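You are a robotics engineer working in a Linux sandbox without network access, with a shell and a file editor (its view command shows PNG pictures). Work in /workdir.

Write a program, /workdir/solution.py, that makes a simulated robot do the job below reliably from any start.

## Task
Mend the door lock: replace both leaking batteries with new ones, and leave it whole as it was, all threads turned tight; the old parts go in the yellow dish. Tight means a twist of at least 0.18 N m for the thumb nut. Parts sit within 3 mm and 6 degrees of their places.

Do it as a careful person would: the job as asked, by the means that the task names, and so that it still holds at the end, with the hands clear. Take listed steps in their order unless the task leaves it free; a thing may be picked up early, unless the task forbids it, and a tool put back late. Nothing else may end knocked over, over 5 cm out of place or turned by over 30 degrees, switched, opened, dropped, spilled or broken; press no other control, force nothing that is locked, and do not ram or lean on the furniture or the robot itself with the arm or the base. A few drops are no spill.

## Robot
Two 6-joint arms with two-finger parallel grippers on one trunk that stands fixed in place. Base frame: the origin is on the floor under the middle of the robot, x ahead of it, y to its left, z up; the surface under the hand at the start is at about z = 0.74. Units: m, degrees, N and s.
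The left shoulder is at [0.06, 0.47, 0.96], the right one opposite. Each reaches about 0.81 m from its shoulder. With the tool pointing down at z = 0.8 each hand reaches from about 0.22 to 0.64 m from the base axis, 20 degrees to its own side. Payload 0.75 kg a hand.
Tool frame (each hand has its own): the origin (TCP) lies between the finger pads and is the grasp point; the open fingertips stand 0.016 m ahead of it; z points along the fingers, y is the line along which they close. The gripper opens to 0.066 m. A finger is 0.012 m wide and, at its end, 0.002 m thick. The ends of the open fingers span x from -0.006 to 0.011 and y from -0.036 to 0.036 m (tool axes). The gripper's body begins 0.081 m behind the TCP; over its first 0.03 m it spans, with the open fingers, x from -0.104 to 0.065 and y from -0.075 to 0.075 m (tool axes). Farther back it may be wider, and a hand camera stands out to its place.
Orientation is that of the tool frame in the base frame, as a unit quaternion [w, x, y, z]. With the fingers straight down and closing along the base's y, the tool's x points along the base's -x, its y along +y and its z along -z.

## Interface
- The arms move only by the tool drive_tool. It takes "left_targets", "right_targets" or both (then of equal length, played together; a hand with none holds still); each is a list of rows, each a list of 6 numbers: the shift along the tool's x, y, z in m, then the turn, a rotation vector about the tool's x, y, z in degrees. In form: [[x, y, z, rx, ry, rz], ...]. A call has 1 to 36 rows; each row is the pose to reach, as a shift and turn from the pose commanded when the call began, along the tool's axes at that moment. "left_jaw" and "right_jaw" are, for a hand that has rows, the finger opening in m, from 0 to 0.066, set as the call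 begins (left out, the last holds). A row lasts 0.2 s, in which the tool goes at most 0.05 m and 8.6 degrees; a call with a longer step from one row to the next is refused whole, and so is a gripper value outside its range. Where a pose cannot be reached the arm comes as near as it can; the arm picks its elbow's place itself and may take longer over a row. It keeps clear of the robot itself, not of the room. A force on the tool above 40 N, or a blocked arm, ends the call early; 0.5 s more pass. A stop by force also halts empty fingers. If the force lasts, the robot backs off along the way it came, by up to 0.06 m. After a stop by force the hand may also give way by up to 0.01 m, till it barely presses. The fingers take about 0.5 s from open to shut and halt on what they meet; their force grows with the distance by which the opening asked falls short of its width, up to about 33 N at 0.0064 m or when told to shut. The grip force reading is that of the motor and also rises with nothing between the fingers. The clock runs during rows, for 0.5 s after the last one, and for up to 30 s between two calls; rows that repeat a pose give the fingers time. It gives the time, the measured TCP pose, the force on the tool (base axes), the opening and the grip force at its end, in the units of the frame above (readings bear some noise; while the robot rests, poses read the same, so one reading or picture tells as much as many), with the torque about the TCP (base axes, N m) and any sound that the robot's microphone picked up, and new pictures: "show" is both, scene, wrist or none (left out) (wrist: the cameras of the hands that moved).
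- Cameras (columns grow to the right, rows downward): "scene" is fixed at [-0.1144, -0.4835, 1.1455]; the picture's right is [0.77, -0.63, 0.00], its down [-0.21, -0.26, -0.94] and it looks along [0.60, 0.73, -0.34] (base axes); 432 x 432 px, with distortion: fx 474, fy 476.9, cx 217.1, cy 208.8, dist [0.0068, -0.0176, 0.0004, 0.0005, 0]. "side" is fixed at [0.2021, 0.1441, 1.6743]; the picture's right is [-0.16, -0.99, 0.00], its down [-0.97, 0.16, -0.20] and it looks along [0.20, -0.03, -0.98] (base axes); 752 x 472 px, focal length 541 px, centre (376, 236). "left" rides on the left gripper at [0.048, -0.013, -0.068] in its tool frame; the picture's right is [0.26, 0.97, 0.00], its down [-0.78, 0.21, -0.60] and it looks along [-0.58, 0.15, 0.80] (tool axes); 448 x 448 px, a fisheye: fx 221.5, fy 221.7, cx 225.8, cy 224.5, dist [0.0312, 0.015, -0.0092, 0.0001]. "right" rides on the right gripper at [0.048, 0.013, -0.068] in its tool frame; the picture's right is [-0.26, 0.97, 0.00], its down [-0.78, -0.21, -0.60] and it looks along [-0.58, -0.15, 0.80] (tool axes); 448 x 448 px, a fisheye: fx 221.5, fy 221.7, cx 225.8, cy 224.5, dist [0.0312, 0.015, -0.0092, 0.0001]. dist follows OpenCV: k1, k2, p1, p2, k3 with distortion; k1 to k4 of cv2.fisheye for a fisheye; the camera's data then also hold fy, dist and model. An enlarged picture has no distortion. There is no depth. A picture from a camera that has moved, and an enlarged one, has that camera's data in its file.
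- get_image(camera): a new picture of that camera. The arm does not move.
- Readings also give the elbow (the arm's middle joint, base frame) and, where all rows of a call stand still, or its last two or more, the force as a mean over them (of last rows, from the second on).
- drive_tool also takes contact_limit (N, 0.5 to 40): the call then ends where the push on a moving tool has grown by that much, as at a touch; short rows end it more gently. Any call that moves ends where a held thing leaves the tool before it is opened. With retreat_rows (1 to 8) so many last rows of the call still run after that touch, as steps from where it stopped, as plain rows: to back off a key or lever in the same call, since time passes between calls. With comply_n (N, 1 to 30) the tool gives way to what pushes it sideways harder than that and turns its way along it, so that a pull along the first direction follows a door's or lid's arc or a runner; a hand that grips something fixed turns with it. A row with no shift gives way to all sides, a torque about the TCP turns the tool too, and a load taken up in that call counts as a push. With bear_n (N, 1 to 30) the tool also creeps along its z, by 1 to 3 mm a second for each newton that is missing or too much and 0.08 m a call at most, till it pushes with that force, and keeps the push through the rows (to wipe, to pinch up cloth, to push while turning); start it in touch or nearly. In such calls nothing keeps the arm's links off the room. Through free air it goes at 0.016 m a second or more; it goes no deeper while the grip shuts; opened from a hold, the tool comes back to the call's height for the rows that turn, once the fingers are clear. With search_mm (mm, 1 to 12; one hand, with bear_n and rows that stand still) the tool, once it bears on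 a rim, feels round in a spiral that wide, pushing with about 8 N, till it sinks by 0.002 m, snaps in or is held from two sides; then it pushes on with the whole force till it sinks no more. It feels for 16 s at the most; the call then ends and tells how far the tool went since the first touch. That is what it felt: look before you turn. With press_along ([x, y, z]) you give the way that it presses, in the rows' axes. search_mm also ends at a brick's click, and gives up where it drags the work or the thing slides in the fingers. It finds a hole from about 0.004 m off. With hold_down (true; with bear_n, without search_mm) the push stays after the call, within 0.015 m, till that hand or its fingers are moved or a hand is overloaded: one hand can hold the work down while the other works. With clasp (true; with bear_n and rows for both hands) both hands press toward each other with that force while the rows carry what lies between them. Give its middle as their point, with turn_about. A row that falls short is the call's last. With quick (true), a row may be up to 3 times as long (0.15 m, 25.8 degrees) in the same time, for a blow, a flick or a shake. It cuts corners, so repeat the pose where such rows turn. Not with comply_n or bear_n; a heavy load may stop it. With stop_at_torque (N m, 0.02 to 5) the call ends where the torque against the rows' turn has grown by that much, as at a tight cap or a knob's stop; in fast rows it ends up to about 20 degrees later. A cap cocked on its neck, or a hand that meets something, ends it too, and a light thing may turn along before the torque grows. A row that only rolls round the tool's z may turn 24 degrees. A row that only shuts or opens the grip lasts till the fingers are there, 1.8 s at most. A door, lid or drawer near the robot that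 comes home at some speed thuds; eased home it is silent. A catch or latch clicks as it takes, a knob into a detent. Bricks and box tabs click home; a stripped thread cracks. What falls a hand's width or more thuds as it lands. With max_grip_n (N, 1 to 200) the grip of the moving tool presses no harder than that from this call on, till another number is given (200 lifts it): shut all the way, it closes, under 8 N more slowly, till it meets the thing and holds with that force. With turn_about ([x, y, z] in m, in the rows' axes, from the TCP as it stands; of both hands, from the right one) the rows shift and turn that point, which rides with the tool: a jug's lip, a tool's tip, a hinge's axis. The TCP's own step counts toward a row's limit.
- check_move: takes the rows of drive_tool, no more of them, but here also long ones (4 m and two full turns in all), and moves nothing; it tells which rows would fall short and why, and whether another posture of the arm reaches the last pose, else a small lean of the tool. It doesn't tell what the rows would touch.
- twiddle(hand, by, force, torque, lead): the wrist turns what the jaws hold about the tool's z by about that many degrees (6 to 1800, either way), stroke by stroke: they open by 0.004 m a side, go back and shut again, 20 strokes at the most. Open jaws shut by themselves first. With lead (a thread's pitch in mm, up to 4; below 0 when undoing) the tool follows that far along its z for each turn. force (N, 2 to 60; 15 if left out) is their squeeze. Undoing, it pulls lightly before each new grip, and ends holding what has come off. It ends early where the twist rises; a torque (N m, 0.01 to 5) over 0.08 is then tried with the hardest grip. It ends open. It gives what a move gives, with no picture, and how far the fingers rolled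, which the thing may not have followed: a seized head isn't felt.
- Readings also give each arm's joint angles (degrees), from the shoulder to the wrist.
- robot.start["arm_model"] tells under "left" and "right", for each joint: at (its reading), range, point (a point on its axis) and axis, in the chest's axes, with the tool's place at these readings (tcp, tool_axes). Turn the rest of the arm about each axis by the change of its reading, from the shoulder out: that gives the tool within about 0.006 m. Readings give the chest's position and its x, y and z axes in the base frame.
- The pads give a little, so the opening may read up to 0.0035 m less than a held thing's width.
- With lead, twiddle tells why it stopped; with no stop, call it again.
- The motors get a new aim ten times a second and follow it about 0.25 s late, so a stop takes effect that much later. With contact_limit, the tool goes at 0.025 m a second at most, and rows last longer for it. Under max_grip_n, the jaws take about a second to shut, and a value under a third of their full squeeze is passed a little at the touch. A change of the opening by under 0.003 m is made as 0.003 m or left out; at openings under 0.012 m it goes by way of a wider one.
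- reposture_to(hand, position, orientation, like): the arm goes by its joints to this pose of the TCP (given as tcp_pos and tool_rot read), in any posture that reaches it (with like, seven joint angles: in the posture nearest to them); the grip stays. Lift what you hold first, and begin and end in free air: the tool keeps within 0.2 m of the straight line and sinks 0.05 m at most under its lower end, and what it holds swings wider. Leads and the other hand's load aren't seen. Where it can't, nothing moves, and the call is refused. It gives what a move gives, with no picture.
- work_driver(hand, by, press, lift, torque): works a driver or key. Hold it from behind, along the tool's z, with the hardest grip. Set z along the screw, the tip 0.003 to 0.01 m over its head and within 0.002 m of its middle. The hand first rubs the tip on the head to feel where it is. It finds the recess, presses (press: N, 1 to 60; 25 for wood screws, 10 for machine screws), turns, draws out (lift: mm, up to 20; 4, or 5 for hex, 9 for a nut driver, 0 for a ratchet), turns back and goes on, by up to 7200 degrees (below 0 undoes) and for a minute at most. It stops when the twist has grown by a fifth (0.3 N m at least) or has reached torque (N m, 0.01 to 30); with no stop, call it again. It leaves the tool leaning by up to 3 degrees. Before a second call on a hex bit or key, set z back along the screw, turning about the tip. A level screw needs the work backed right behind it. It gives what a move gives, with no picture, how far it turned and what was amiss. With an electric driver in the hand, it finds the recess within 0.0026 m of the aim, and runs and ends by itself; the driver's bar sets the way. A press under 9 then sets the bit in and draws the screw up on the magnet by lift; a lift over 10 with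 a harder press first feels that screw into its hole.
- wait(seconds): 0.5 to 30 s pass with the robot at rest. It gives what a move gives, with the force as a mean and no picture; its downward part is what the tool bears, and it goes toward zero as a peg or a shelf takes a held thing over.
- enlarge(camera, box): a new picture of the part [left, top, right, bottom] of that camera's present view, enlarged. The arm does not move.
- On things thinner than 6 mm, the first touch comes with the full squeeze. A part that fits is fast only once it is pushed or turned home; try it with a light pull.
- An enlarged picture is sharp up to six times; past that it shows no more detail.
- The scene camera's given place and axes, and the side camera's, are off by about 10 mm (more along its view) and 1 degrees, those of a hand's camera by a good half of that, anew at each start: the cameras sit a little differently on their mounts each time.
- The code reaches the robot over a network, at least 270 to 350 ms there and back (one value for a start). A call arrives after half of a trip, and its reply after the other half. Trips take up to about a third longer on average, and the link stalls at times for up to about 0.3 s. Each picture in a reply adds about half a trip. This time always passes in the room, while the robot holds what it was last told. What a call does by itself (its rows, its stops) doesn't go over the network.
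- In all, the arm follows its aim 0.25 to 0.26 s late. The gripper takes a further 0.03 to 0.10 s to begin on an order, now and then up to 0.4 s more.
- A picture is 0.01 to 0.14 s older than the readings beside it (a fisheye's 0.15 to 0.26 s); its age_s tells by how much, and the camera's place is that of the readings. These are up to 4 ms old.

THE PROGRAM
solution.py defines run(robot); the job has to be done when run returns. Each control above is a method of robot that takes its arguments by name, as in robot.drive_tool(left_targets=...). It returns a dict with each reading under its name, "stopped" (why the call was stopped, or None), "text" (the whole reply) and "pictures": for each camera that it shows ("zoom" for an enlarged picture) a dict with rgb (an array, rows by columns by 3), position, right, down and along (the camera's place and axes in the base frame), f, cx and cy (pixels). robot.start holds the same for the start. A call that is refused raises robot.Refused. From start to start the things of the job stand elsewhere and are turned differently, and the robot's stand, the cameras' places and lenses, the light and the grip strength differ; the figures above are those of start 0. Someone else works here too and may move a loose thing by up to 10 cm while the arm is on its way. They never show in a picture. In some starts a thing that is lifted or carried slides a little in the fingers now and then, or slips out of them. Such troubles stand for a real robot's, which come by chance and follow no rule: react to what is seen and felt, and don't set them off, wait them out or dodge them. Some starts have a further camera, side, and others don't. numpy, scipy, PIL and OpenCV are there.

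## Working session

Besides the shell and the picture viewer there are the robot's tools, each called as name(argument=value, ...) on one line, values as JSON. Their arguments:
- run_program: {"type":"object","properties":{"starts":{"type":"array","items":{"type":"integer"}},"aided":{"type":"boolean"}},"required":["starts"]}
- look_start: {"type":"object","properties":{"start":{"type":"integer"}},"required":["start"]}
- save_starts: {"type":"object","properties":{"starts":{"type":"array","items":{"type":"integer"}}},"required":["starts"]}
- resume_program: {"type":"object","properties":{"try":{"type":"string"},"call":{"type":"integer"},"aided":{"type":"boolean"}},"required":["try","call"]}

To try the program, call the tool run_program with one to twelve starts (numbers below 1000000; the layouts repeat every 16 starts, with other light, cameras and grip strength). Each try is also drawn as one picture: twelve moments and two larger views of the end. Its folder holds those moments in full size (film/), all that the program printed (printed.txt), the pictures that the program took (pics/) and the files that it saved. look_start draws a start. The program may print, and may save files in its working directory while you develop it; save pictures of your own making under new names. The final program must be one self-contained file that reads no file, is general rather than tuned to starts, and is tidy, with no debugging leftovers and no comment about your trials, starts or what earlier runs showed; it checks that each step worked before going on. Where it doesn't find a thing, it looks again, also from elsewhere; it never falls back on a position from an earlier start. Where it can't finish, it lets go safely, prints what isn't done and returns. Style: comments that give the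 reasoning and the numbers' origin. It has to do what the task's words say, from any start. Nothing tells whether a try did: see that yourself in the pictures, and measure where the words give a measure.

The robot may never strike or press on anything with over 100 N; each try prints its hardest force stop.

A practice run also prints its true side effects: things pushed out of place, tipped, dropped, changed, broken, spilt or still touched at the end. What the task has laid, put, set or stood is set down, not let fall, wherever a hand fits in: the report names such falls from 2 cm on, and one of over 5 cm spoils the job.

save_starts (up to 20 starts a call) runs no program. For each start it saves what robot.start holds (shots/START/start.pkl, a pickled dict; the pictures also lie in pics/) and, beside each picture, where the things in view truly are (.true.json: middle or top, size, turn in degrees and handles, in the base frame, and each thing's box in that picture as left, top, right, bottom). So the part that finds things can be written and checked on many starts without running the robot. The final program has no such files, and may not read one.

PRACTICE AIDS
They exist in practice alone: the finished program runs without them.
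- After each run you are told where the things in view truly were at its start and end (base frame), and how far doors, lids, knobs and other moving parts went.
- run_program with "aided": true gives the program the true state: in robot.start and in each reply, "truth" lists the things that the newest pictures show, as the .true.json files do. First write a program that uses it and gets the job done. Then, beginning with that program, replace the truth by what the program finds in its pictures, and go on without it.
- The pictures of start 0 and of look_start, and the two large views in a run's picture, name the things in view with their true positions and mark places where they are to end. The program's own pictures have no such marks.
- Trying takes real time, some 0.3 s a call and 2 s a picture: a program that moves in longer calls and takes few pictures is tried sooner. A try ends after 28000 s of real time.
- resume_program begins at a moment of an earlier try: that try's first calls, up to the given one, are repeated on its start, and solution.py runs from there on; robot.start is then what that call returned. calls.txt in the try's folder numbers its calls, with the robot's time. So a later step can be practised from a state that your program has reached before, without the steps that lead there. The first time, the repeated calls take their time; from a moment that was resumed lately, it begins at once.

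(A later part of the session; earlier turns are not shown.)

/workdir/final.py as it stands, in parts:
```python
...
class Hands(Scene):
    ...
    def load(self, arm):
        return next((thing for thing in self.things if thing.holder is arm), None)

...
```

run_program(starts=[85,86,87,88,89,90,91,92,93,94,95,96])

```text
start 85: the program ran to its end; ended at 1294 s after 561 calls; force stops 0; side effects: none; picture: runs/047_start85/film.png
truly, at the start (base frame, m): door lock middle [0.334, 0.186, 0.778], turned -85.0 degrees; battery cover middle [0.306, 0.129, 0.779], turned -85.0 degrees; fresh battery middle [0.308, -0.013, 0.755], turned 129.0 degrees; fresh battery middle [0.42, -0.093, 0.754], turned -177.0 degrees; thumb nut middle [0.302, 0.179, 0.803], turned -85.0 degrees; thumb nut middle [0.31, 0.079, 0.803], turned -85.0 degrees; yellow dish top [0.32, -0.128, 0.75], turned -85.0 degrees; yellow dish middle [0.32, -0.128, 0.758], turned -85.0 degrees; repair tray middle [0.364, 0.071, 0.747], turned -85.0 degrees; cell rest middle [0.454, -0.112, 0.753], turned -85.0 degrees; recycling tub middle [0.468, -0.31, 0.75], turned -90.0 degrees
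truly, at the end (base frame, m): door lock middle [0.331, 0.184, 0.778], turned -87.0 degrees; battery cover middle [0.3, 0.128, 0.779], turned -87.0 degrees; fresh battery middle [0.3, 0.147, 0.773], turned -87.0 degrees; fresh battery middle [0.302, 0.109, 0.773], turned -88.0 degrees; thumb nut middle [0.298, 0.178, 0.803], turned 48.0 degrees; thumb nut middle [0.303, 0.078, 0.803], turned 12.0 degrees; leaking battery middle [0.311, -0.103, 0.759], turned -130.0 degrees; leaking battery middle [0.316, -0.144, 0.759], turned -144.0 degrees; yellow dish top [0.32, -0.129, 0.75], turned -85.0 degrees; recycling tub middle [0.468, -0.31, 0.75], turned -90.0 degrees; yellow dish middle [0.32, -0.129, 0.758], turned -85.0 degrees
Both cells are changed, the old ones lie in the dish, and the lock is closed with its nuts tight.

start 86: the program ran to its end; ended at 1233 s after 549 calls; force stops 0; side effects: none; picture: runs/047_start86/film.png
truly, at the start (base frame, m): door lock middle [0.324, 0.27, 0.778], turned -84.0 degrees; battery cover middle [0.298, 0.211, 0.779], turned -84.0 degrees; fresh battery middle [0.492, 0.065, 0.748], turned -107.0 degrees; fresh battery middle [0.407, 0.207, 0.755], turned 13.0 degrees; thumb nut middle [0.292, 0.261, 0.803], turned -84.0 degrees; thumb nut middle [0.303, 0.162, 0.803], turned -84.0 degrees; yellow dish top [0.25, -0.024, 0.75], turned -89.0 degrees; yellow dish middle [0.25, -0.024, 0.758], turned -89.0 degrees; cell rest middle [0.385, -0.017, 0.753], turned -89.0 degrees; repair tray middle [0.307, 0.172, 0.747], turned -89.0 degrees; recycling tub middle [0.418, -0.21, 0.75], turned -90.0 degrees
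truly, at the end (base frame, m): door lock middle [0.323, 0.269, 0.778], turned -85.0 degrees; battery cover middle [0.296, 0.211, 0.779], turned -85.0 degrees; fresh battery middle [0.297, 0.192, 0.773], turned -85.0 degrees; fresh battery middle [0.293, 0.23, 0.773], turned 96.0 degrees; thumb nut middle [0.29, 0.261, 0.803], turned 76.0 degrees; thumb nut middle [0.3, 0.162, 0.803], turned 9.0 degrees; leaking battery middle [0.26, -0.032, 0.759], turned 90.0 degrees; leaking battery middle [0.257, -0.002, 0.759], turned 90.0 degrees; yellow dish top [0.251, -0.025, 0.75], turned -89.0 degrees; recycling tub middle [0.418, -0.21, 0.75], turned -90.0 degrees; repair tray middle [0.308, 0.172, 0.747], turned -89.0 degrees; green tea tin middle [0.368, -0.83, 0.777], turned -90.0 degrees
Both cells are changed, the old ones lie in the dish, and the lock is closed with its nuts tight.

start 87: the program ran to its end; ended at 1377 s after 612 calls; force stops 0; side effects: none; picture: runs/047_start87/film.png
truly, at the start (base frame, m): door lock middle [0.388, 0.124, 0.778], turned -97.0 degrees; battery cover middle [0.349, 0.073, 0.779], turned -97.0 degrees; fresh battery middle [0.539, 0.024, 0.748], turned -144.0 degrees; fresh battery middle [0.543, -0.104, 0.748], turned -73.0 degrees; thumb nut middle [0.355, 0.122, 0.803], turned -97.0 degrees; thumb nut middle [0.343, 0.023, 0.803], turned -97.0 degrees; yellow dish top [0.308, -0.12, 0.75], turned -90.0 degrees; yellow dish middle [0.308, -0.12, 0.758], turned -90.0 degrees; cell rest middle [0.443, -0.115, 0.753], turned -90.0 degrees; repair tray middle [0.368, 0.075, 0.747], turned -90.0 degrees; recycling tub middle [0.468, -0.31, 0.75], turned -90.0 degrees
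truly, at the end (base frame, m): door lock middle [0.385, 0.123, 0.778], turned -99.0 degrees; battery cover middle [0.344, 0.074, 0.779], turned -99.0 degrees; fresh battery middle [0.347, 0.092, 0.773], turned 81.0 degrees; fresh battery middle [0.341, 0.055, 0.773], turned -99.0 degrees; thumb nut middle [0.351, 0.123, 0.803], turned -1.0 degrees; thumb nut middle [0.336, 0.024, 0.803], turned 18.0 degrees; leaking battery middle [0.307, -0.105, 0.759], turned -92.0 degrees; leaking battery middle [0.302, -0.142, 0.759], turned -134.0 degrees; yellow dish top [0.309, -0.121, 0.75], turned -90.0 degrees; recycling tub middle [0.468, -0.31, 0.75], turned -90.0 degrees; yellow dish middle [0.309, -0.121, 0.758], turned -90.0 degrees
Both cells are changed, the old ones lie in the dish, and the lock is closed with its nuts tight.

start 88: the program ran to its end; ended at 1476 s after 672 calls; force stops 0; side effects: none; picture: runs/047_start88/film.png
truly, at the start (base frame, m): door lock middle [0.405, 0.203, 0.778], turned -80.0 degrees; battery cover middle [0.383, 0.143, 0.779], turned -80.0 degrees; fresh battery middle [0.549, -0.048, 0.759], turned 79.0 degrees; fresh battery middle [0.426, -0.164, 0.755], turned 61.0 degrees; thumb nut middle [0.374, 0.192, 0.803], turned -80.0 degrees; thumb nut middle [0.392, 0.094, 0.803], turned -80.0 degrees; yellow dish top [0.386, -0.03, 0.75], turned -4.0 degrees; yellow dish middle [0.386, -0.03, 0.758], turned -4.0 degrees; repair tray middle [0.423, 0.085, 0.747], turned -94.0 degrees; cell rest middle [0.485, -0.11, 0.753], turned -94.0 degrees; recycling tub middle [0.468, -0.31, 0.75], turned -90.0 degrees; leaflet middle [0.727, 0.035, 0.873], turned -85.0 degrees
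truly, at the end (base frame, m): door lock middle [0.399, 0.2, 0.778], turned -83.0 degrees; battery cover middle [0.373, 0.141, 0.779], turned -83.0 degrees; fresh battery middle [0.375, 0.123, 0.773], turned -83.0 degrees; fresh battery middle [0.371, 0.16, 0.773], turned 97.0 degrees; thumb nut middle [0.367, 0.191, 0.803], turned 17.0 degrees; thumb nut middle [0.379, 0.092, 0.803], turned -11.0 degrees; leaking battery middle [0.383, -0.021, 0.759], turned -79.0 degrees; leaking battery middle [0.422, -0.021, 0.759], turned -79.0 degrees; yellow dish top [0.387, -0.03, 0.75], turned -4.0 degrees; recycling tub middle [0.468, -0.31, 0.75], turned -90.0 degrees
Trying again, as the thumb nut slipped out of the fingers.
Trying again, as there is no sign of the fresh cell.
Both cells are changed, the old ones lie in the dish, and the lock is closed with its nuts tight.

start 89: the program ran to its end; ended at 1247 s after 568 calls; force stops 0; side effects: none; picture: runs/047_start89/film.png
truly, at the start (base frame, m): door lock middle [0.408, 0.348, 0.778], turned -92.0 degrees; battery cover middle [0.374, 0.294, 0.779], turned -92.0 degrees; fresh battery middle [0.394, 0.162, 0.754], turned 86.0 degrees; fresh battery middle [0.501, 0.049, 0.761], turned 178.0 degrees; thumb nut middle [0.375, 0.344, 0.803], turned -92.0 degrees; thumb nut middle [0.372, 0.244, 0.803], turned -92.0 degrees; yellow dish top [0.284, 0.029, 0.75], turned -96.0 degrees; cell rest middle [0.419, 0.02, 0.753], turned -96.0 degrees; yellow dish middle [0.284, 0.029, 0.758], turned -96.0 degrees; repair tray middle [0.364, 0.217, 0.747], turned -96.0 degrees; recycling tub middle [0.468, -0.26, 0.75], turned -90.0 degrees; leaflet middle [0.725, 0.056, 0.873], turned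 -100.0 degrees
truly, at the end (base frame, m): door lock middle [0.406, 0.347, 0.778], turned -93.0 degrees; battery cover middle [0.371, 0.293, 0.779], turned -93.0 degrees; fresh battery middle [0.372, 0.312, 0.773], turned -93.0 degrees; fresh battery middle [0.37, 0.274, 0.774], turned 88.0 degrees; thumb nut middle [0.373, 0.343, 0.803], turned 44.0 degrees; thumb nut middle [0.368, 0.244, 0.803], turned 27.0 degrees; leaking battery middle [0.281, 0.026, 0.759], turned -96.0 degrees; leaking battery middle [0.305, 0.054, 0.759], turned -81.0 degrees; yellow dish top [0.285, 0.028, 0.75], turned -96.0 degrees; recycling tub middle [0.468, -0.26, 0.75], turned -90.0 degrees; repair tray middle [0.365, 0.216, 0.747], turned -96.0 degrees
Both cells are changed, the old ones lie in the dish, and the lock is closed with its nuts tight.

start 90: the program ran to its end; ended at 1431 s after 611 calls; force stops 0; side effects: none; picture: runs/047_start90/film.png
truly, at the start (base frame, m): door lock middle [0.413, 0.183, 0.778], turned -126.0 degrees; battery cover middle [0.354, 0.158, 0.779], turned -126.0 degrees; fresh battery middle [0.535, -0.005, 0.754], turned -156.0 degrees; fresh battery middle [0.589, -0.073, 0.748], turned 175.0 degrees; thumb nut middle [0.383, 0.198, 0.803], turned -126.0 degrees; thumb nut middle [0.324, 0.118, 0.803], turned -126.0 degrees; yellow dish top [0.346, -0.075, 0.75], turned -87.0 degrees; yellow dish middle [0.346, -0.075, 0.758], turned -87.0 degrees; repair tray middle [0.398, 0.122, 0.747], turned -87.0 degrees; cell rest middle [0.481, -0.064, 0.753], turned -87.0 degrees
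truly, at the end (base frame, m): door lock middle [0.41, 0.183, 0.778], turned -128.0 degrees; battery cover middle [0.35, 0.16, 0.779], turned -128.0 degrees; fresh battery middle [0.362, 0.175, 0.773], turned 52.0 degrees; fresh battery middle [0.339, 0.145, 0.773], turned -129.0 degrees; thumb nut middle [0.381, 0.199, 0.803], turned -56.0 degrees; thumb nut middle [0.319, 0.12, 0.803], turned -33.0 degrees; leaking battery middle [0.353, -0.057, 0.759], turned -133.0 degrees; leaking battery middle [0.34, -0.096, 0.759], turned -28.0 degrees; yellow dish top [0.346, -0.076, 0.75], turned -88.0 degrees; recycling tub middle [0.518, -0.26, 0.75], turned -90.0 degrees; repair tray middle [0.399, 0.121, 0.747], turned -87.0 degrees
Trying again, as the fingers did not get round the fresh cell.
Both cells are changed, the old ones lie in the dish, and the lock is closed with its nuts tight.

start 91: the program ran to its end; ended at 1283 s after 593 calls; force stops 0; side effects: none; picture: runs/047_start91/film.png
truly, at the start (base frame, m): door lock middle [0.379, 0.202, 0.778], turned -73.0 degrees; battery cover middle [0.364, 0.139, 0.779], turned -73.0 degrees; fresh battery middle [0.46, -0.171, 0.748], turned 86.0 degrees; fresh battery middle [0.537, 0.02, 0.748], turned -17.0 degrees; thumb nut middle [0.349, 0.187, 0.803], turned -73.0 degrees; thumb nut middle [0.379, 0.092, 0.803], turned -73.0 degrees; yellow dish top [0.289, -0.061, 0.75], turned -91.0 degrees; yellow dish middle [0.289, -0.061, 0.758], turned -91.0 degrees; cell rest middle [0.424, -0.058, 0.753], turned -91.0 degrees; repair tray middle [0.353, 0.133, 0.747], turned -91.0 degrees; recycling tub middle [0.468, -0.26, 0.75], turned -90.0 degrees; leaflet middle [0.71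, 0.116, 0.873], turned -80.0 degrees
truly, at the end (base frame, m): door lock middle [0.379, 0.2, 0.778], turned -73.0 degrees; battery cover middle [0.363, 0.138, 0.779], turned -73.0 degrees; fresh battery middle [0.369, 0.12, 0.773], turned -73.0 degrees; fresh battery middle [0.358, 0.157, 0.773], turned -74.0 degrees; thumb nut middle [0.349, 0.186, 0.803], turned 78.0 degrees; thumb nut middle [0.377, 0.09, 0.803], turned 36.0 degrees; leaking battery middle [0.294, -0.066, 0.759], turned -76.0 degrees; leaking battery middle [0.282, -0.034, 0.759], turned -76.0 degrees; yellow dish top [0.29, -0.061, 0.75], turned -91.0 degrees; recycling tub middle [0.468, -0.26, 0.75], turned -90.0 degrees; repair tray middle [0.353, 0.133, 0.747], turned -91.0 degrees
Both cells are changed, the old ones lie in the dish, and the lock is closed with its nuts tight.

start 92: the program ran to its end; ended at 1190 s after 559 calls; force stops 0; side effects: none; picture: runs/047_start92/film.png
truly, at the start (base frame, m): door lock middle [0.361, 0.298, 0.778], turned -77.0 degrees; battery cover middle [0.341, 0.237, 0.779], turned -77.0 degrees; fresh battery middle [0.58, 0.031, 0.749], turned 144.0 degrees; fresh battery middle [0.433, 0.084, 0.76], turned -155.0 degrees; thumb nut middle [0.33, 0.286, 0.803], turned -77.0 degrees; thumb nut middle [0.353, 0.188, 0.803], turned -77.0 degrees; yellow dish top [0.3, 0.032, 0.75], turned -91.0 degrees; yellow dish middle [0.3, 0.032, 0.758], turned -91.0 degrees; cell rest middle [0.435, 0.035, 0.753], turned -91.0 degrees; repair tray middle [0.362, 0.226, 0.747], turned -91.0 degrees; recycling tub middle [0.468, -0.21, 0.75], turned -90.0 degrees
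truly, at the end (base frame, m): door lock middle [0.358, 0.296, 0.778], turned -78.0 degrees; battery cover middle [0.337, 0.235, 0.779], turned -79.0 degrees; fresh battery middle [0.341, 0.217, 0.773], turned 102.0 degrees; fresh battery middle [0.334, 0.254, 0.774], turned -79.0 degrees; thumb nut middle [0.327, 0.284, 0.803], turned 5.0 degrees; thumb nut middle [0.347, 0.186, 0.803], turned 47.0 degrees; leaking battery middle [0.299, 0.028, 0.759], turned -76.0 degrees; leaking battery middle [0.294, 0.064, 0.759], turned -2.0 degrees; yellow dish top [0.301, 0.031, 0.75], turned -91.0 degrees; repair tray middle [0.363, 0.226, 0.747], turned -91.0 degrees; recycling tub middle [0.468, -0.21, 0.75], turned -90.0 degrees; green tea tin middle [0.418, -0.83, 0.777], turned -90.0 degrees
Both cells are changed, the old ones lie in the dish, and the lock is closed with its nuts tight.

start 93: the program ran to its end; ended at 1263 s after 553 calls; force stops 0; side effects: none; picture: runs/047_start93/film.png
truly, at the start (base frame, m): door lock middle [0.357, 0.203, 0.778], turned -96.0 degrees; battery cover middle [0.319, 0.151, 0.779], turned -96.0 degrees; fresh battery middle [0.484, 0.163, 0.762], turned -58.0 degrees; fresh battery middle [0.473, 0.038, 0.759], turned -91.0 degrees; thumb nut middle [0.324, 0.201, 0.803], turned -96.0 degrees; thumb nut middle [0.313, 0.102, 0.803], turned -96.0 degrees; yellow dish top [0.29, -0.064, 0.75], turned -86.0 degrees; yellow dish middle [0.29, -0.064, 0.758], turned -86.0 degrees; cell rest middle [0.425, -0.05, 0.753], turned -86.0 degrees; repair tray middle [0.337, 0.135, 0.747], turned -86.0 degrees; recycling tub middle [0.418, -0.26, 0.75], turned -90.0 degrees; leaflet middle [0.636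, 0.08, 0.873], turned -88.0 degrees
truly, at the end (base frame, m): door lock middle [0.355, 0.202, 0.778], turned -98.0 degrees; battery cover middle [0.315, 0.152, 0.779], turned -97.0 degrees; fresh battery middle [0.313, 0.133, 0.773], turned -98.0 degrees; fresh battery middle [0.318, 0.17, 0.773], turned -98.0 degrees; thumb nut middle [0.321, 0.201, 0.803], turned -12.0 degrees; thumb nut middle [0.308, 0.102, 0.803], turned 58.0 degrees; leaking battery middle [0.289, -0.06, 0.759], turned -102.0 degrees; leaking battery middle [0.302, -0.031, 0.759], turned -161.0 degrees; yellow dish top [0.291, -0.064, 0.75], turned -86.0 degrees; recycling tub middle [0.418, -0.26, 0.75], turned -90.0 degrees; repair tray middle [0.337, 0.135, 0.747], turned -86.0 degrees
Trying again, as there is no sign of the thumb nut.
Both cells are changed, the old ones lie in the dish, and the lock is closed with its nuts tight.

start 94: the program ran to its end; ended at 1466 s after 660 calls; force stops 0; side effects: none; picture: runs/047_start94/film.png
truly, at the start (base frame, m): door lock middle [0.365, 0.155, 0.778], turned -97.0 degrees; battery cover middle [0.326, 0.104, 0.779], turned -97.0 degrees; fresh battery middle [0.487, 0.102, 0.755], turned 55.0 degrees; fresh battery middle [0.567, 0.013, 0.749], turned -179.0 degrees; thumb nut middle [0.332, 0.153, 0.803], turned -97.0 degrees; thumb nut middle [0.32, 0.054, 0.803], turned -97.0 degrees; yellow dish top [0.306, -0.154, 0.75], turned -94.0 degrees; yellow dish middle [0.306, -0.154, 0.758], turned -94.0 degrees; cell rest middle [0.441, -0.158, 0.753], turned -94.0 degrees; repair tray middle [0.38, 0.036, 0.747], turned -94.0 degrees; leaflet middle [0.689, 0.072, 0.873], turned -86.0 degrees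; recycling tub middle [0.468, -0.41, 0.75], turned -90.0 degrees
truly, at the end (base frame, m): door lock middle [0.36, 0.153, 0.778], turned -99.0 degrees; battery cover middle [0.32, 0.104, 0.779], turned -99.0 degrees; fresh battery middle [0.316, 0.085, 0.773], turned -99.0 degrees; fresh battery middle [0.322, 0.122, 0.773], turned 79.0 degrees; thumb nut middle [0.327, 0.153, 0.803], turned 63.0 degrees; thumb nut middle [0.311, 0.054, 0.803], turned 17.0 degrees; leaking battery middle [0.307, -0.136, 0.759], turned -93.0 degrees; leaking battery middle [0.31, -0.173, 0.759], turned -93.0 degrees; yellow dish top [0.306, -0.154, 0.75], turned -94.0 degrees; recycling tub middle [0.468, -0.41, 0.75], turned -90.0 degrees; yellow dish middle [0.306, -0.154, 0.758], turned -94.0 degrees; cell rest middle [0.442, -0.159, 0.753], turned -94.0 degrees
Both cells are changed, the old ones lie in the dish, and the lock is closed with its nuts tight.

start 95: the program ran to its end; ended at 1286 s after 594 calls; force stops 0; side effects: none; picture: runs/047_start95/film.png
truly, at the start (base frame, m): door lock middle [0.395, 0.249, 0.778], turned -81.0 degrees; battery cover middle [0.37, 0.19, 0.779], turned -81.0 degrees; fresh battery middle [0.284, 0.224, 0.755], turned 0.0 degrees; fresh battery middle [0.514, 0.172, 0.748], turned 144.0 degrees; thumb nut middle [0.363, 0.24, 0.803], turned -81.0 degrees; thumb nut middle [0.378, 0.141, 0.803], turned -81.0 degrees; yellow dish top [0.304, 0.026, 0.75], turned -83.0 degrees; yellow dish middle [0.304, 0.026, 0.758], turned -83.0 degrees; cell rest middle [0.437, 0.047, 0.753], turned -83.0 degrees; recycling tub middle [0.418, -0.21, 0.75], turned -90.0 degrees; repair tray middle [0.34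, 0.226, 0.747], turned -83.0 degrees; leaflet middle [0.663, 0.192, 0.873], turned -88.0 degrees
truly, at the end (base frame, m): door lock middle [0.393, 0.248, 0.778], turned -83.0 degrees; battery cover middle [0.368, 0.19, 0.779], turned -83.0 degrees; fresh battery middle [0.37, 0.171, 0.773], turned -83.0 degrees; fresh battery middle [0.365, 0.208, 0.774], turned -83.0 degrees; thumb nut middle [0.361, 0.239, 0.803], turned -2.0 degrees; thumb nut middle [0.373, 0.14, 0.803], turned 75.0 degrees; leaking battery middle [0.303, 0.029, 0.759], turned -84.0 degrees; leaking battery middle [0.325, 0.0, 0.759], turned -98.0 degrees; yellow dish top [0.305, 0.025, 0.75], turned -83.0 degrees; repair tray middle [0.341, 0.226, 0.747], turned -83.0 degrees; recycling tub middle [0.418, -0.21, 0.75], turned -90.0 degrees; green tea tin middle [0.368, -0.83, 0.777], turned -90.0 degrees; spoon beaker middle [0.458, -0.83, 0.777], turned -90.0 degrees
Both cells are changed, the old ones lie in the dish, and the lock is closed with its nuts tight.

start 96: the program ran to its end; ended at 1404 s after 616 calls; force stops 0; side effects: none; picture: runs/047_start96/film.png
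truly, at the start (base frame, m): door lock middle [0.392, 0.184, 0.778], turned -71.0 degrees; battery cover middle [0.379, 0.121, 0.779], turned -71.0 degrees; fresh battery middle [0.541, -0.064, 0.748], turned -31.0 degrees; fresh battery middle [0.456, -0.158, 0.755], turned 121.0 degrees; thumb nut middle [0.363, 0.169, 0.803], turned -71.0 degrees; thumb nut middle [0.395, 0.074, 0.803], turned -71.0 degrees; yellow dish top [0.279, -0.101, 0.75], turned -90.0 degrees; yellow dish middle [0.279, -0.101, 0.758], turned -90.0 degrees; cell rest middle [0.414, -0.097, 0.753], turned -90.0 degrees; repair tray middle [0.34, 0.093, 0.747], turned -90.0 degrees; recycling tub middle [0.468, -0.31, 0.75], turned -90.0 degrees; leaflet middle [0.7, 0.099, 0.873], turned -90.0 degrees
truly, at the end (base frame, m): door lock middle [0.391, 0.182, 0.778], turned -72.0 degrees; battery cover middle [0.377, 0.12, 0.779], turned -72.0 degrees; fresh battery middle [0.372, 0.137, 0.773], turned -73.0 degrees; fresh battery middle [0.383, 0.101, 0.774], turned -72.0 degrees; thumb nut middle [0.362, 0.167, 0.803], turned 39.0 degrees; thumb nut middle [0.393, 0.072, 0.803], turned 11.0 degrees; leaking battery middle [0.281, -0.078, 0.759], turned -76.0 degrees; leaking battery middle [0.283, -0.11, 0.759], turned -76.0 degrees; yellow dish top [0.279, -0.1, 0.75], turned -90.0 degrees; recycling tub middle [0.468, -0.31, 0.75], turned -90.0 degrees; yellow dish middle [0.279, -0.1, 0.758], turned -90.0 degrees
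Both cells are changed, the old ones lie in the dish, and the lock is closed with its nuts tight.
```

```bash
cd /workdir; cmp solution.py final.py && echo same; ls runs/047_start85; ls runs/047_start85/pics | wc -l; ls runs/047_start85/pics | tail -5; ls runs/047_start85/film; tail -45 runs/047_start85/calls.txt | cut -c1-220; cat runs/047_start85/printed.txt
```

```text
same
calls.txt
film
film.png
pics
printed.txt
solution.py
270
599_zoom.png
614_zoom.json
614_zoom.png
617_zoom.json
617_zoom.png
00_0s.png
01_51s.png
02_92s.png
03_133s.png
04_193s.png
05_270s.png
06_422s.png
07_641s.png
08_834s.png
09_976s.png
10_1142s.png
11_1294s.png
517 1189.5 s drive_tool
518 1191.1 s drive_tool
519 1194.9 s drive_tool
520 1195.2 s enlarge
521 1197.4 s drive_tool
522 1199.1 s drive_tool
523 1200.9 s drive_tool
524 1204.7 s drive_tool
525 1206.3 s drive_tool
526 1208.2 s drive_tool
527 1212.0 s drive_tool
528 1212.3 s enlarge
529 1214.4 s drive_tool
530 1216.2 s drive_tool
531 1222.4 s drive_tool
532 1228.6 s drive_tool
533 1230.3 s drive_tool
534 1232.1 s drive_tool
535 1236.1 s drive_tool
536 1236.4 s enlarge
537 1238.6 s drive_tool
538 1240.4 s drive_tool
539 1243.8 s drive_tool
540 1245.4 s drive_tool
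541 1247.2 s drive_tool
542 1248.4 s drive_tool
543 1248.8 s enlarge
544 1250.8 s drive_tool
545 1252.4 s drive_tool
546 1254.0 s drive_tool
547 1255.6 s drive_tool
548 1257.4 s drive_tool
549 1261.5 s drive_tool
550 1262.9 s drive_tool
551 1264.2 s wait
552 1265.5 s wait
553 1266.8 s wait
554 1268.6 s drive_tool
555 1270.9 s drive_tool
556 1272.7 s drive_tool
557 1273.0 s enlarge
558 1281.9 s drive_tool
559 1287.6 s drive_tool
560 1287.9 s enlarge
561 1294.2 s drive_tool
Both cells are changed, the old ones lie in the dish, and the lock is closed with its nuts tight.
```

View /workdir/runs/047_start88/film.png

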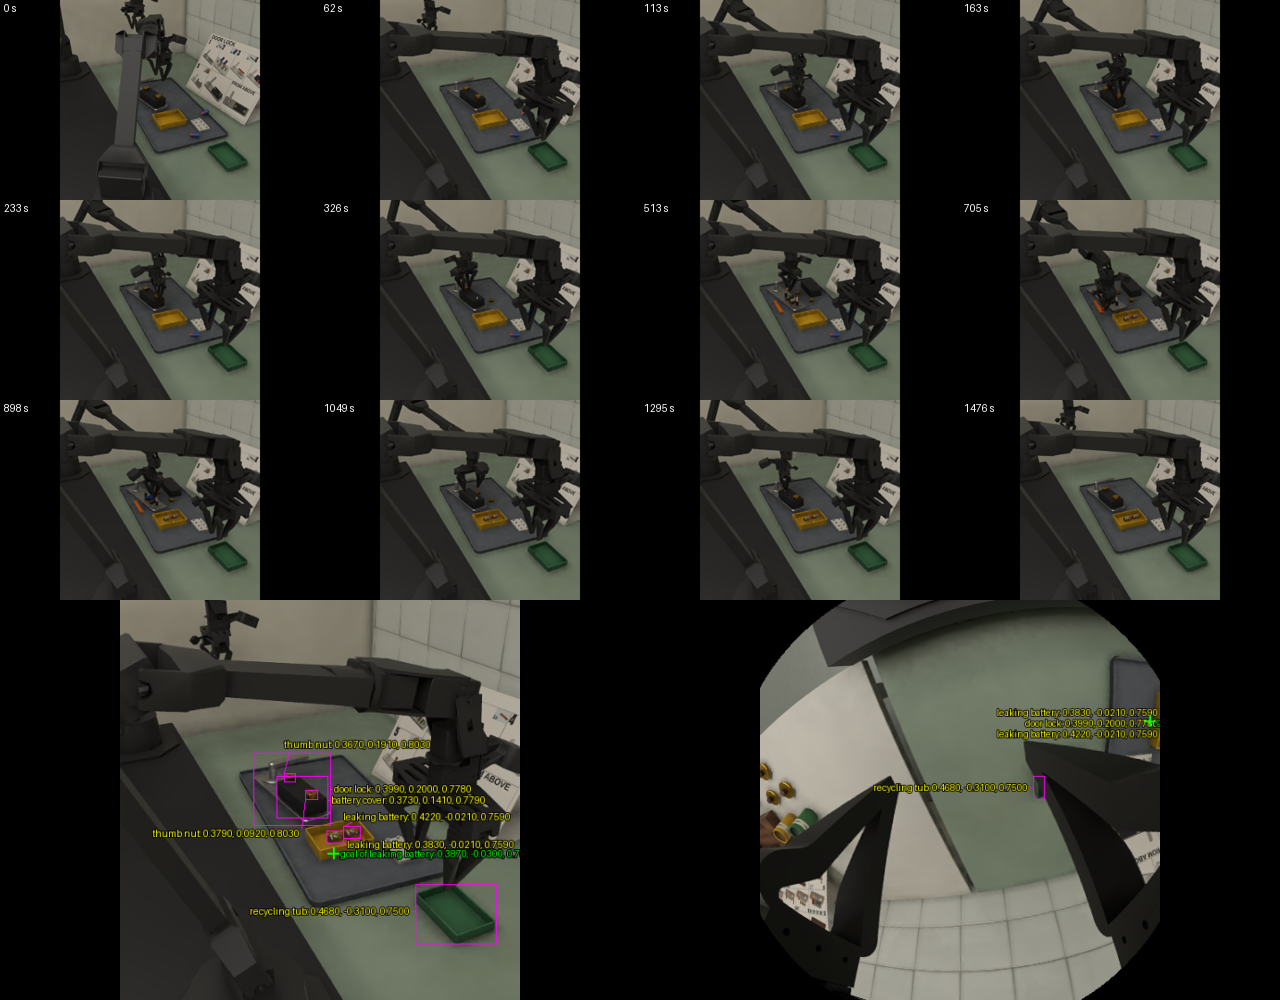

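```bash
cd /workdir; cat > j1.py <<'E'
import glob,json,sys,numpy as np,cv2
pre=sys.argv[1]
A,B,C=[],[],[]
for run in sorted(glob.glob('runs/%s_start*'%pre)):
    fs=sorted(glob.glob(run+'/pics/*_zoom.png'))
    rows=[]
    for f in fs:
        im=cv2.imread(f); b,g,r=np.moveaxis(im+5.,-1,0)
        j=json.load(open(f[:-3]+'json'))
        blue=((b>1.6*r)&(b>1.2*g)).sum(); orange=((r>1.55*g)&(b<.65*g)).sum()
        rows.append((f,blue,orange,j['position'][2],im))
    high=[x for x in rows if x[3]>0.98 and x[1]>150]
    a=high[-1] if high else rows[0]
    after=[x for x in rows if x[0]>a[0] and x[1]>150]
    both=[x for x in after if x[2]>1500]
    b=both[-1] if both else a
    for L,x in ((A,a),(B,b),(C,rows[-2])):
        t=cv2.resize(np.clip((x[4]/255.)**.7*255,0,255).astype('u1'),(380,380))
        cv2.putText(t,run[-8:]+' '+x[0].split('/')[-1][:3],(4,20),0,.6,(255,255,255),2); L.append(t)
for L,n in ((A,'m.png'),(B,'m1.png'),(C,'m2.png')):
    while len(L)%4: L.append(np.zeros_like(L[0]))
    cv2.imwrite(n,np.vstack([np.hstack(L[i:i+4]) for i in range(0,len(L),4)]))
E
python3 j1.py 047
```

```text
(no output)
```

View /workdir/m.png

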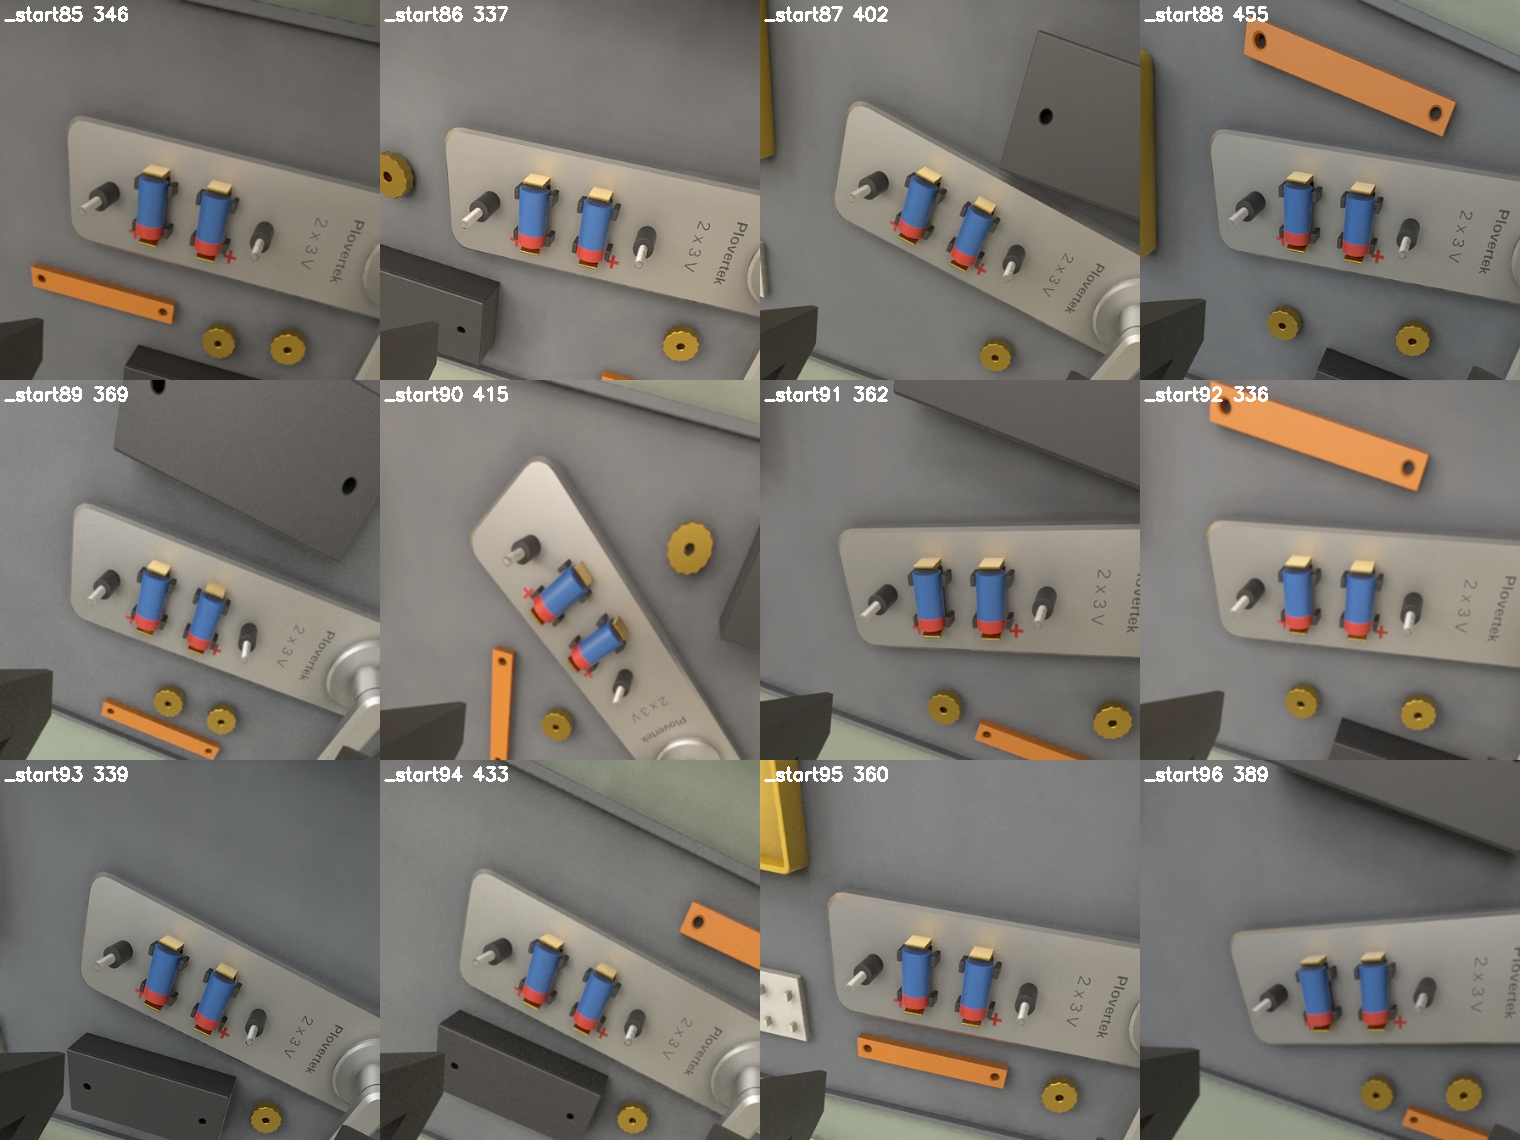

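View /workdir/m1.png

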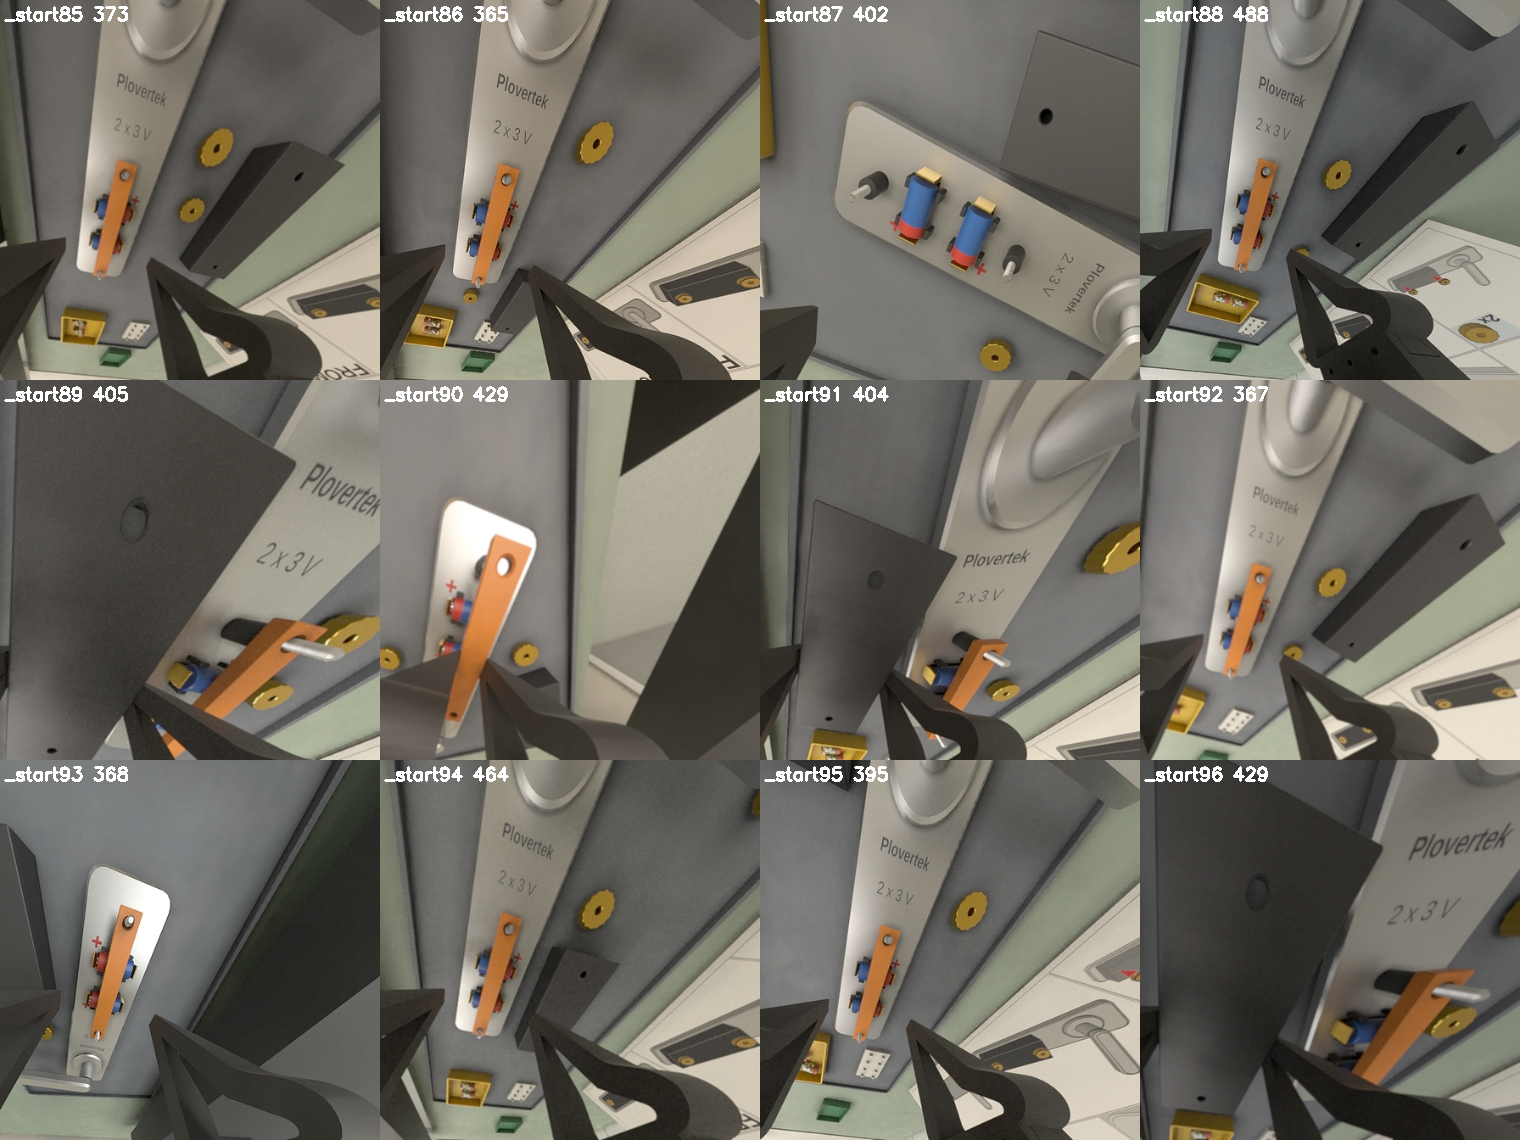

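View /workdir/m2.png

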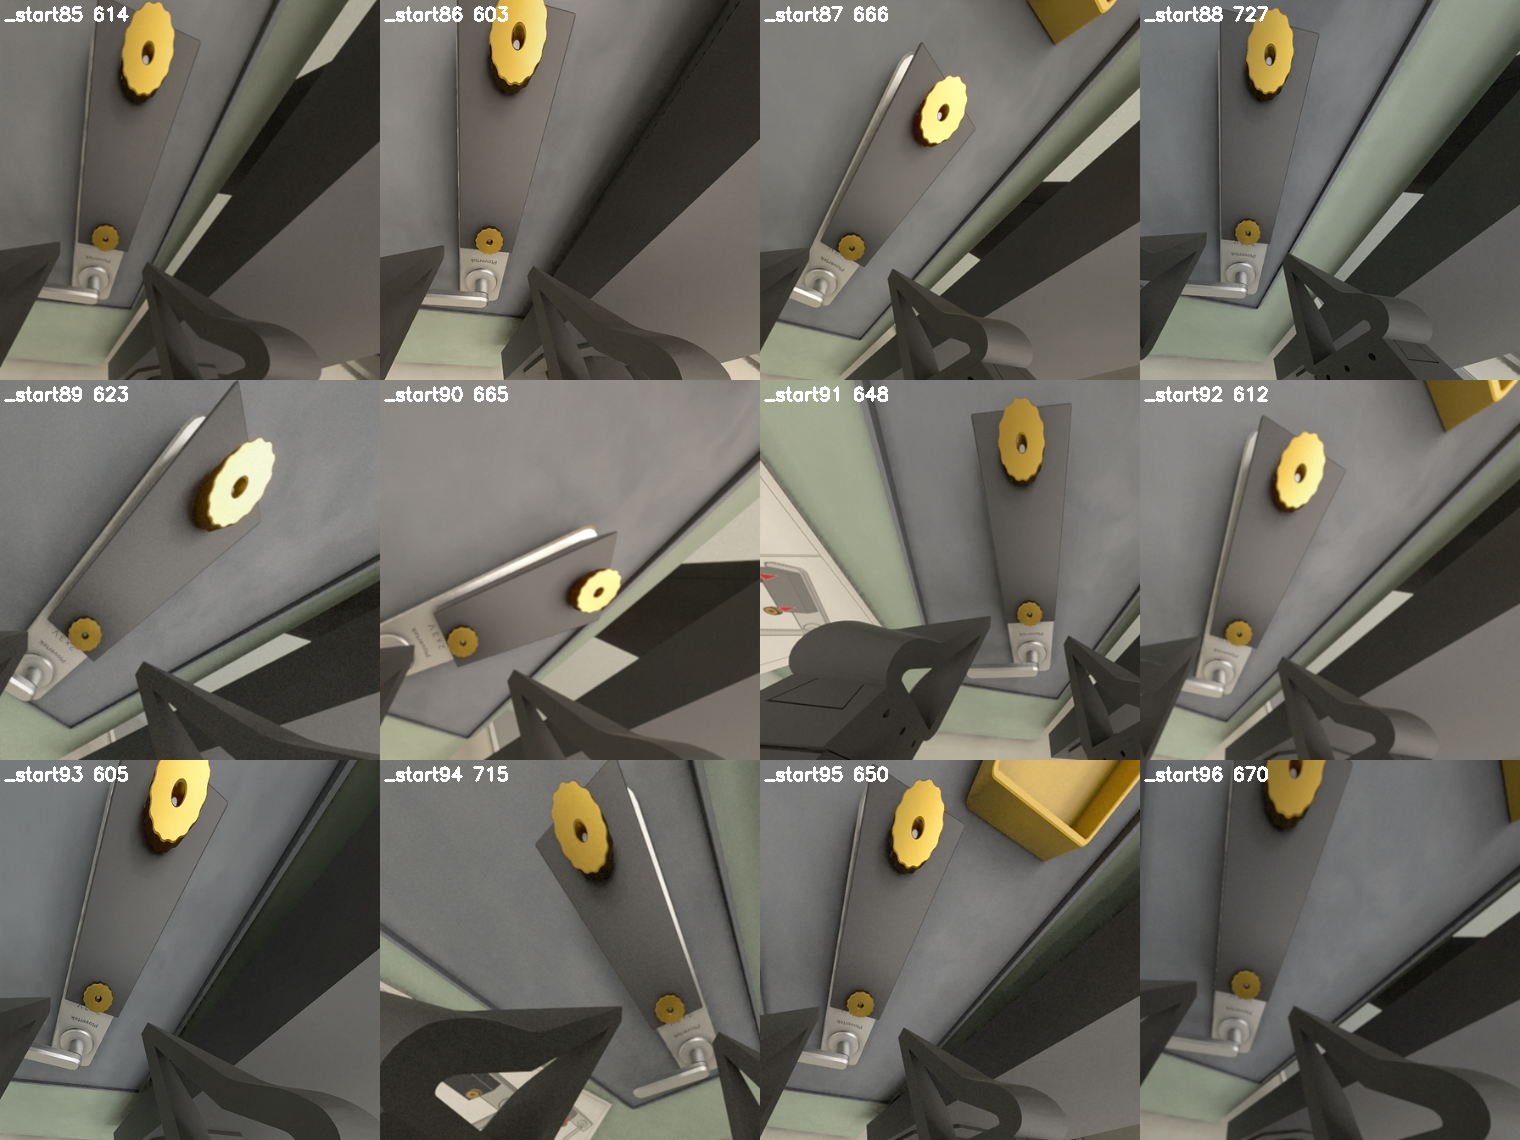

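```bash
cd /workdir; python3 - <<'E'
import glob,numpy as np,cv2
R=[]
for run,lo in (('runs/047_start87',402),('runs/047_start90',415)):
    fs=[f for f in sorted(glob.glob(run+'/pics/*_zoom.png')) if int(f.split('/')[-1][:3])>lo][5:11]
    row=[]
    for f in fs:
        t=cv2.resize(np.clip((cv2.imread(f)/255.)**.7*255,0,255).astype('u1'),(300,300))
        cv2.putText(t,run[-7:]+' '+f.split('/')[-1][:3],(4,20),0,.6,(255,255,255),2); row.append(t)
    R.append(np.hstack(row))
cv2.imwrite('m.png',np.vstack(R))
E
for r in runs/046_*; do echo $r $(awk '/settled twist/{v=$3} /STEP 1[23]/{printf "%s ", v}' $r/log.txt); done; grep -n "def comes_tight" -A14 solution.py; for r in runs/047_*; do cmp $r/solution.py solution.py; done; echo checked
```

```text
runs/046_start58 0.36 0.30
runs/046_start76 0.31 0.29
runs/046_start77 0.29 0.30
runs/046_start78 0.28 0.36
runs/046_start79 0.28 0.30
runs/046_start80 0.29 0.27
runs/046_start81 0.32 0.31
runs/046_start82 0.31 0.28
runs/046_start83 0.33 0.38
runs/046_start84 0.30 0.38
1958:    def comes_tight(self, nut):
1959-        """Turn a snug nut tight and measure the twist at rest. On the tool's axis the nut is near the pads' edge and
1960-        would roll off it, so it is taken 2.5 mm nearer their middle. The twist rises by 0.011 N m a degree: slow rows
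1961-        keep the overshoot small, and each further step adds 0.03 N m."""
1962-        arm, twists = self.worker, []
1963-        self.regrip(nut, Grip(arm), STROKE, 2.5 * MM)
1964-        stopped = not self.turn(arm, STROKE - 60, rate=3, stop_at_torque=TIGHT)
1965-        for _ in range(6):
1966-            self.turn(arm, arm.aim[5] - 2.5, rate=1)
1967-            twists.append(-arm.settled_twist())
1968-            if stopped and twists[-1] > TIGHT:
1969-                return True
1970-        return np.mean(twists[2:]) > STEADY
1971-
1972-    def install(self, part):
checked
```

View /workdir/m.png

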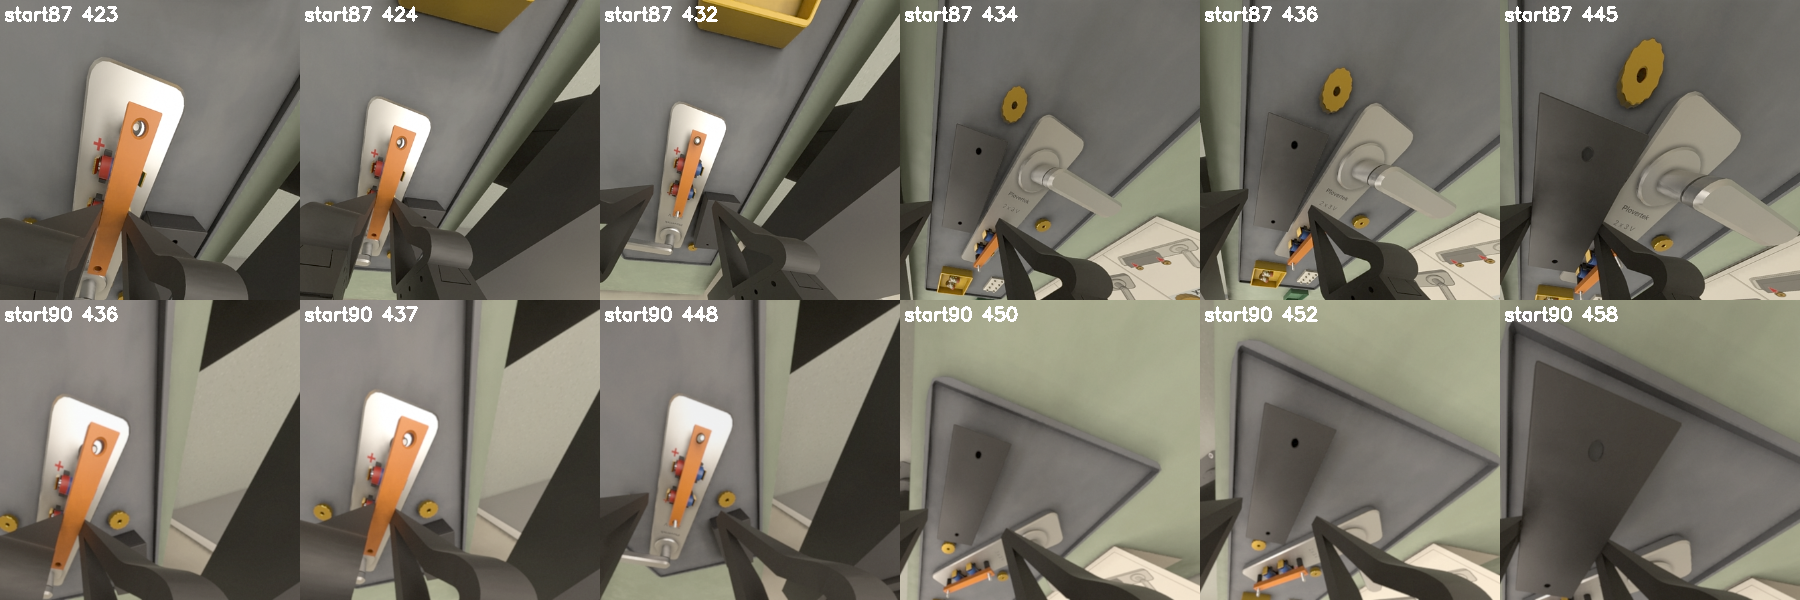

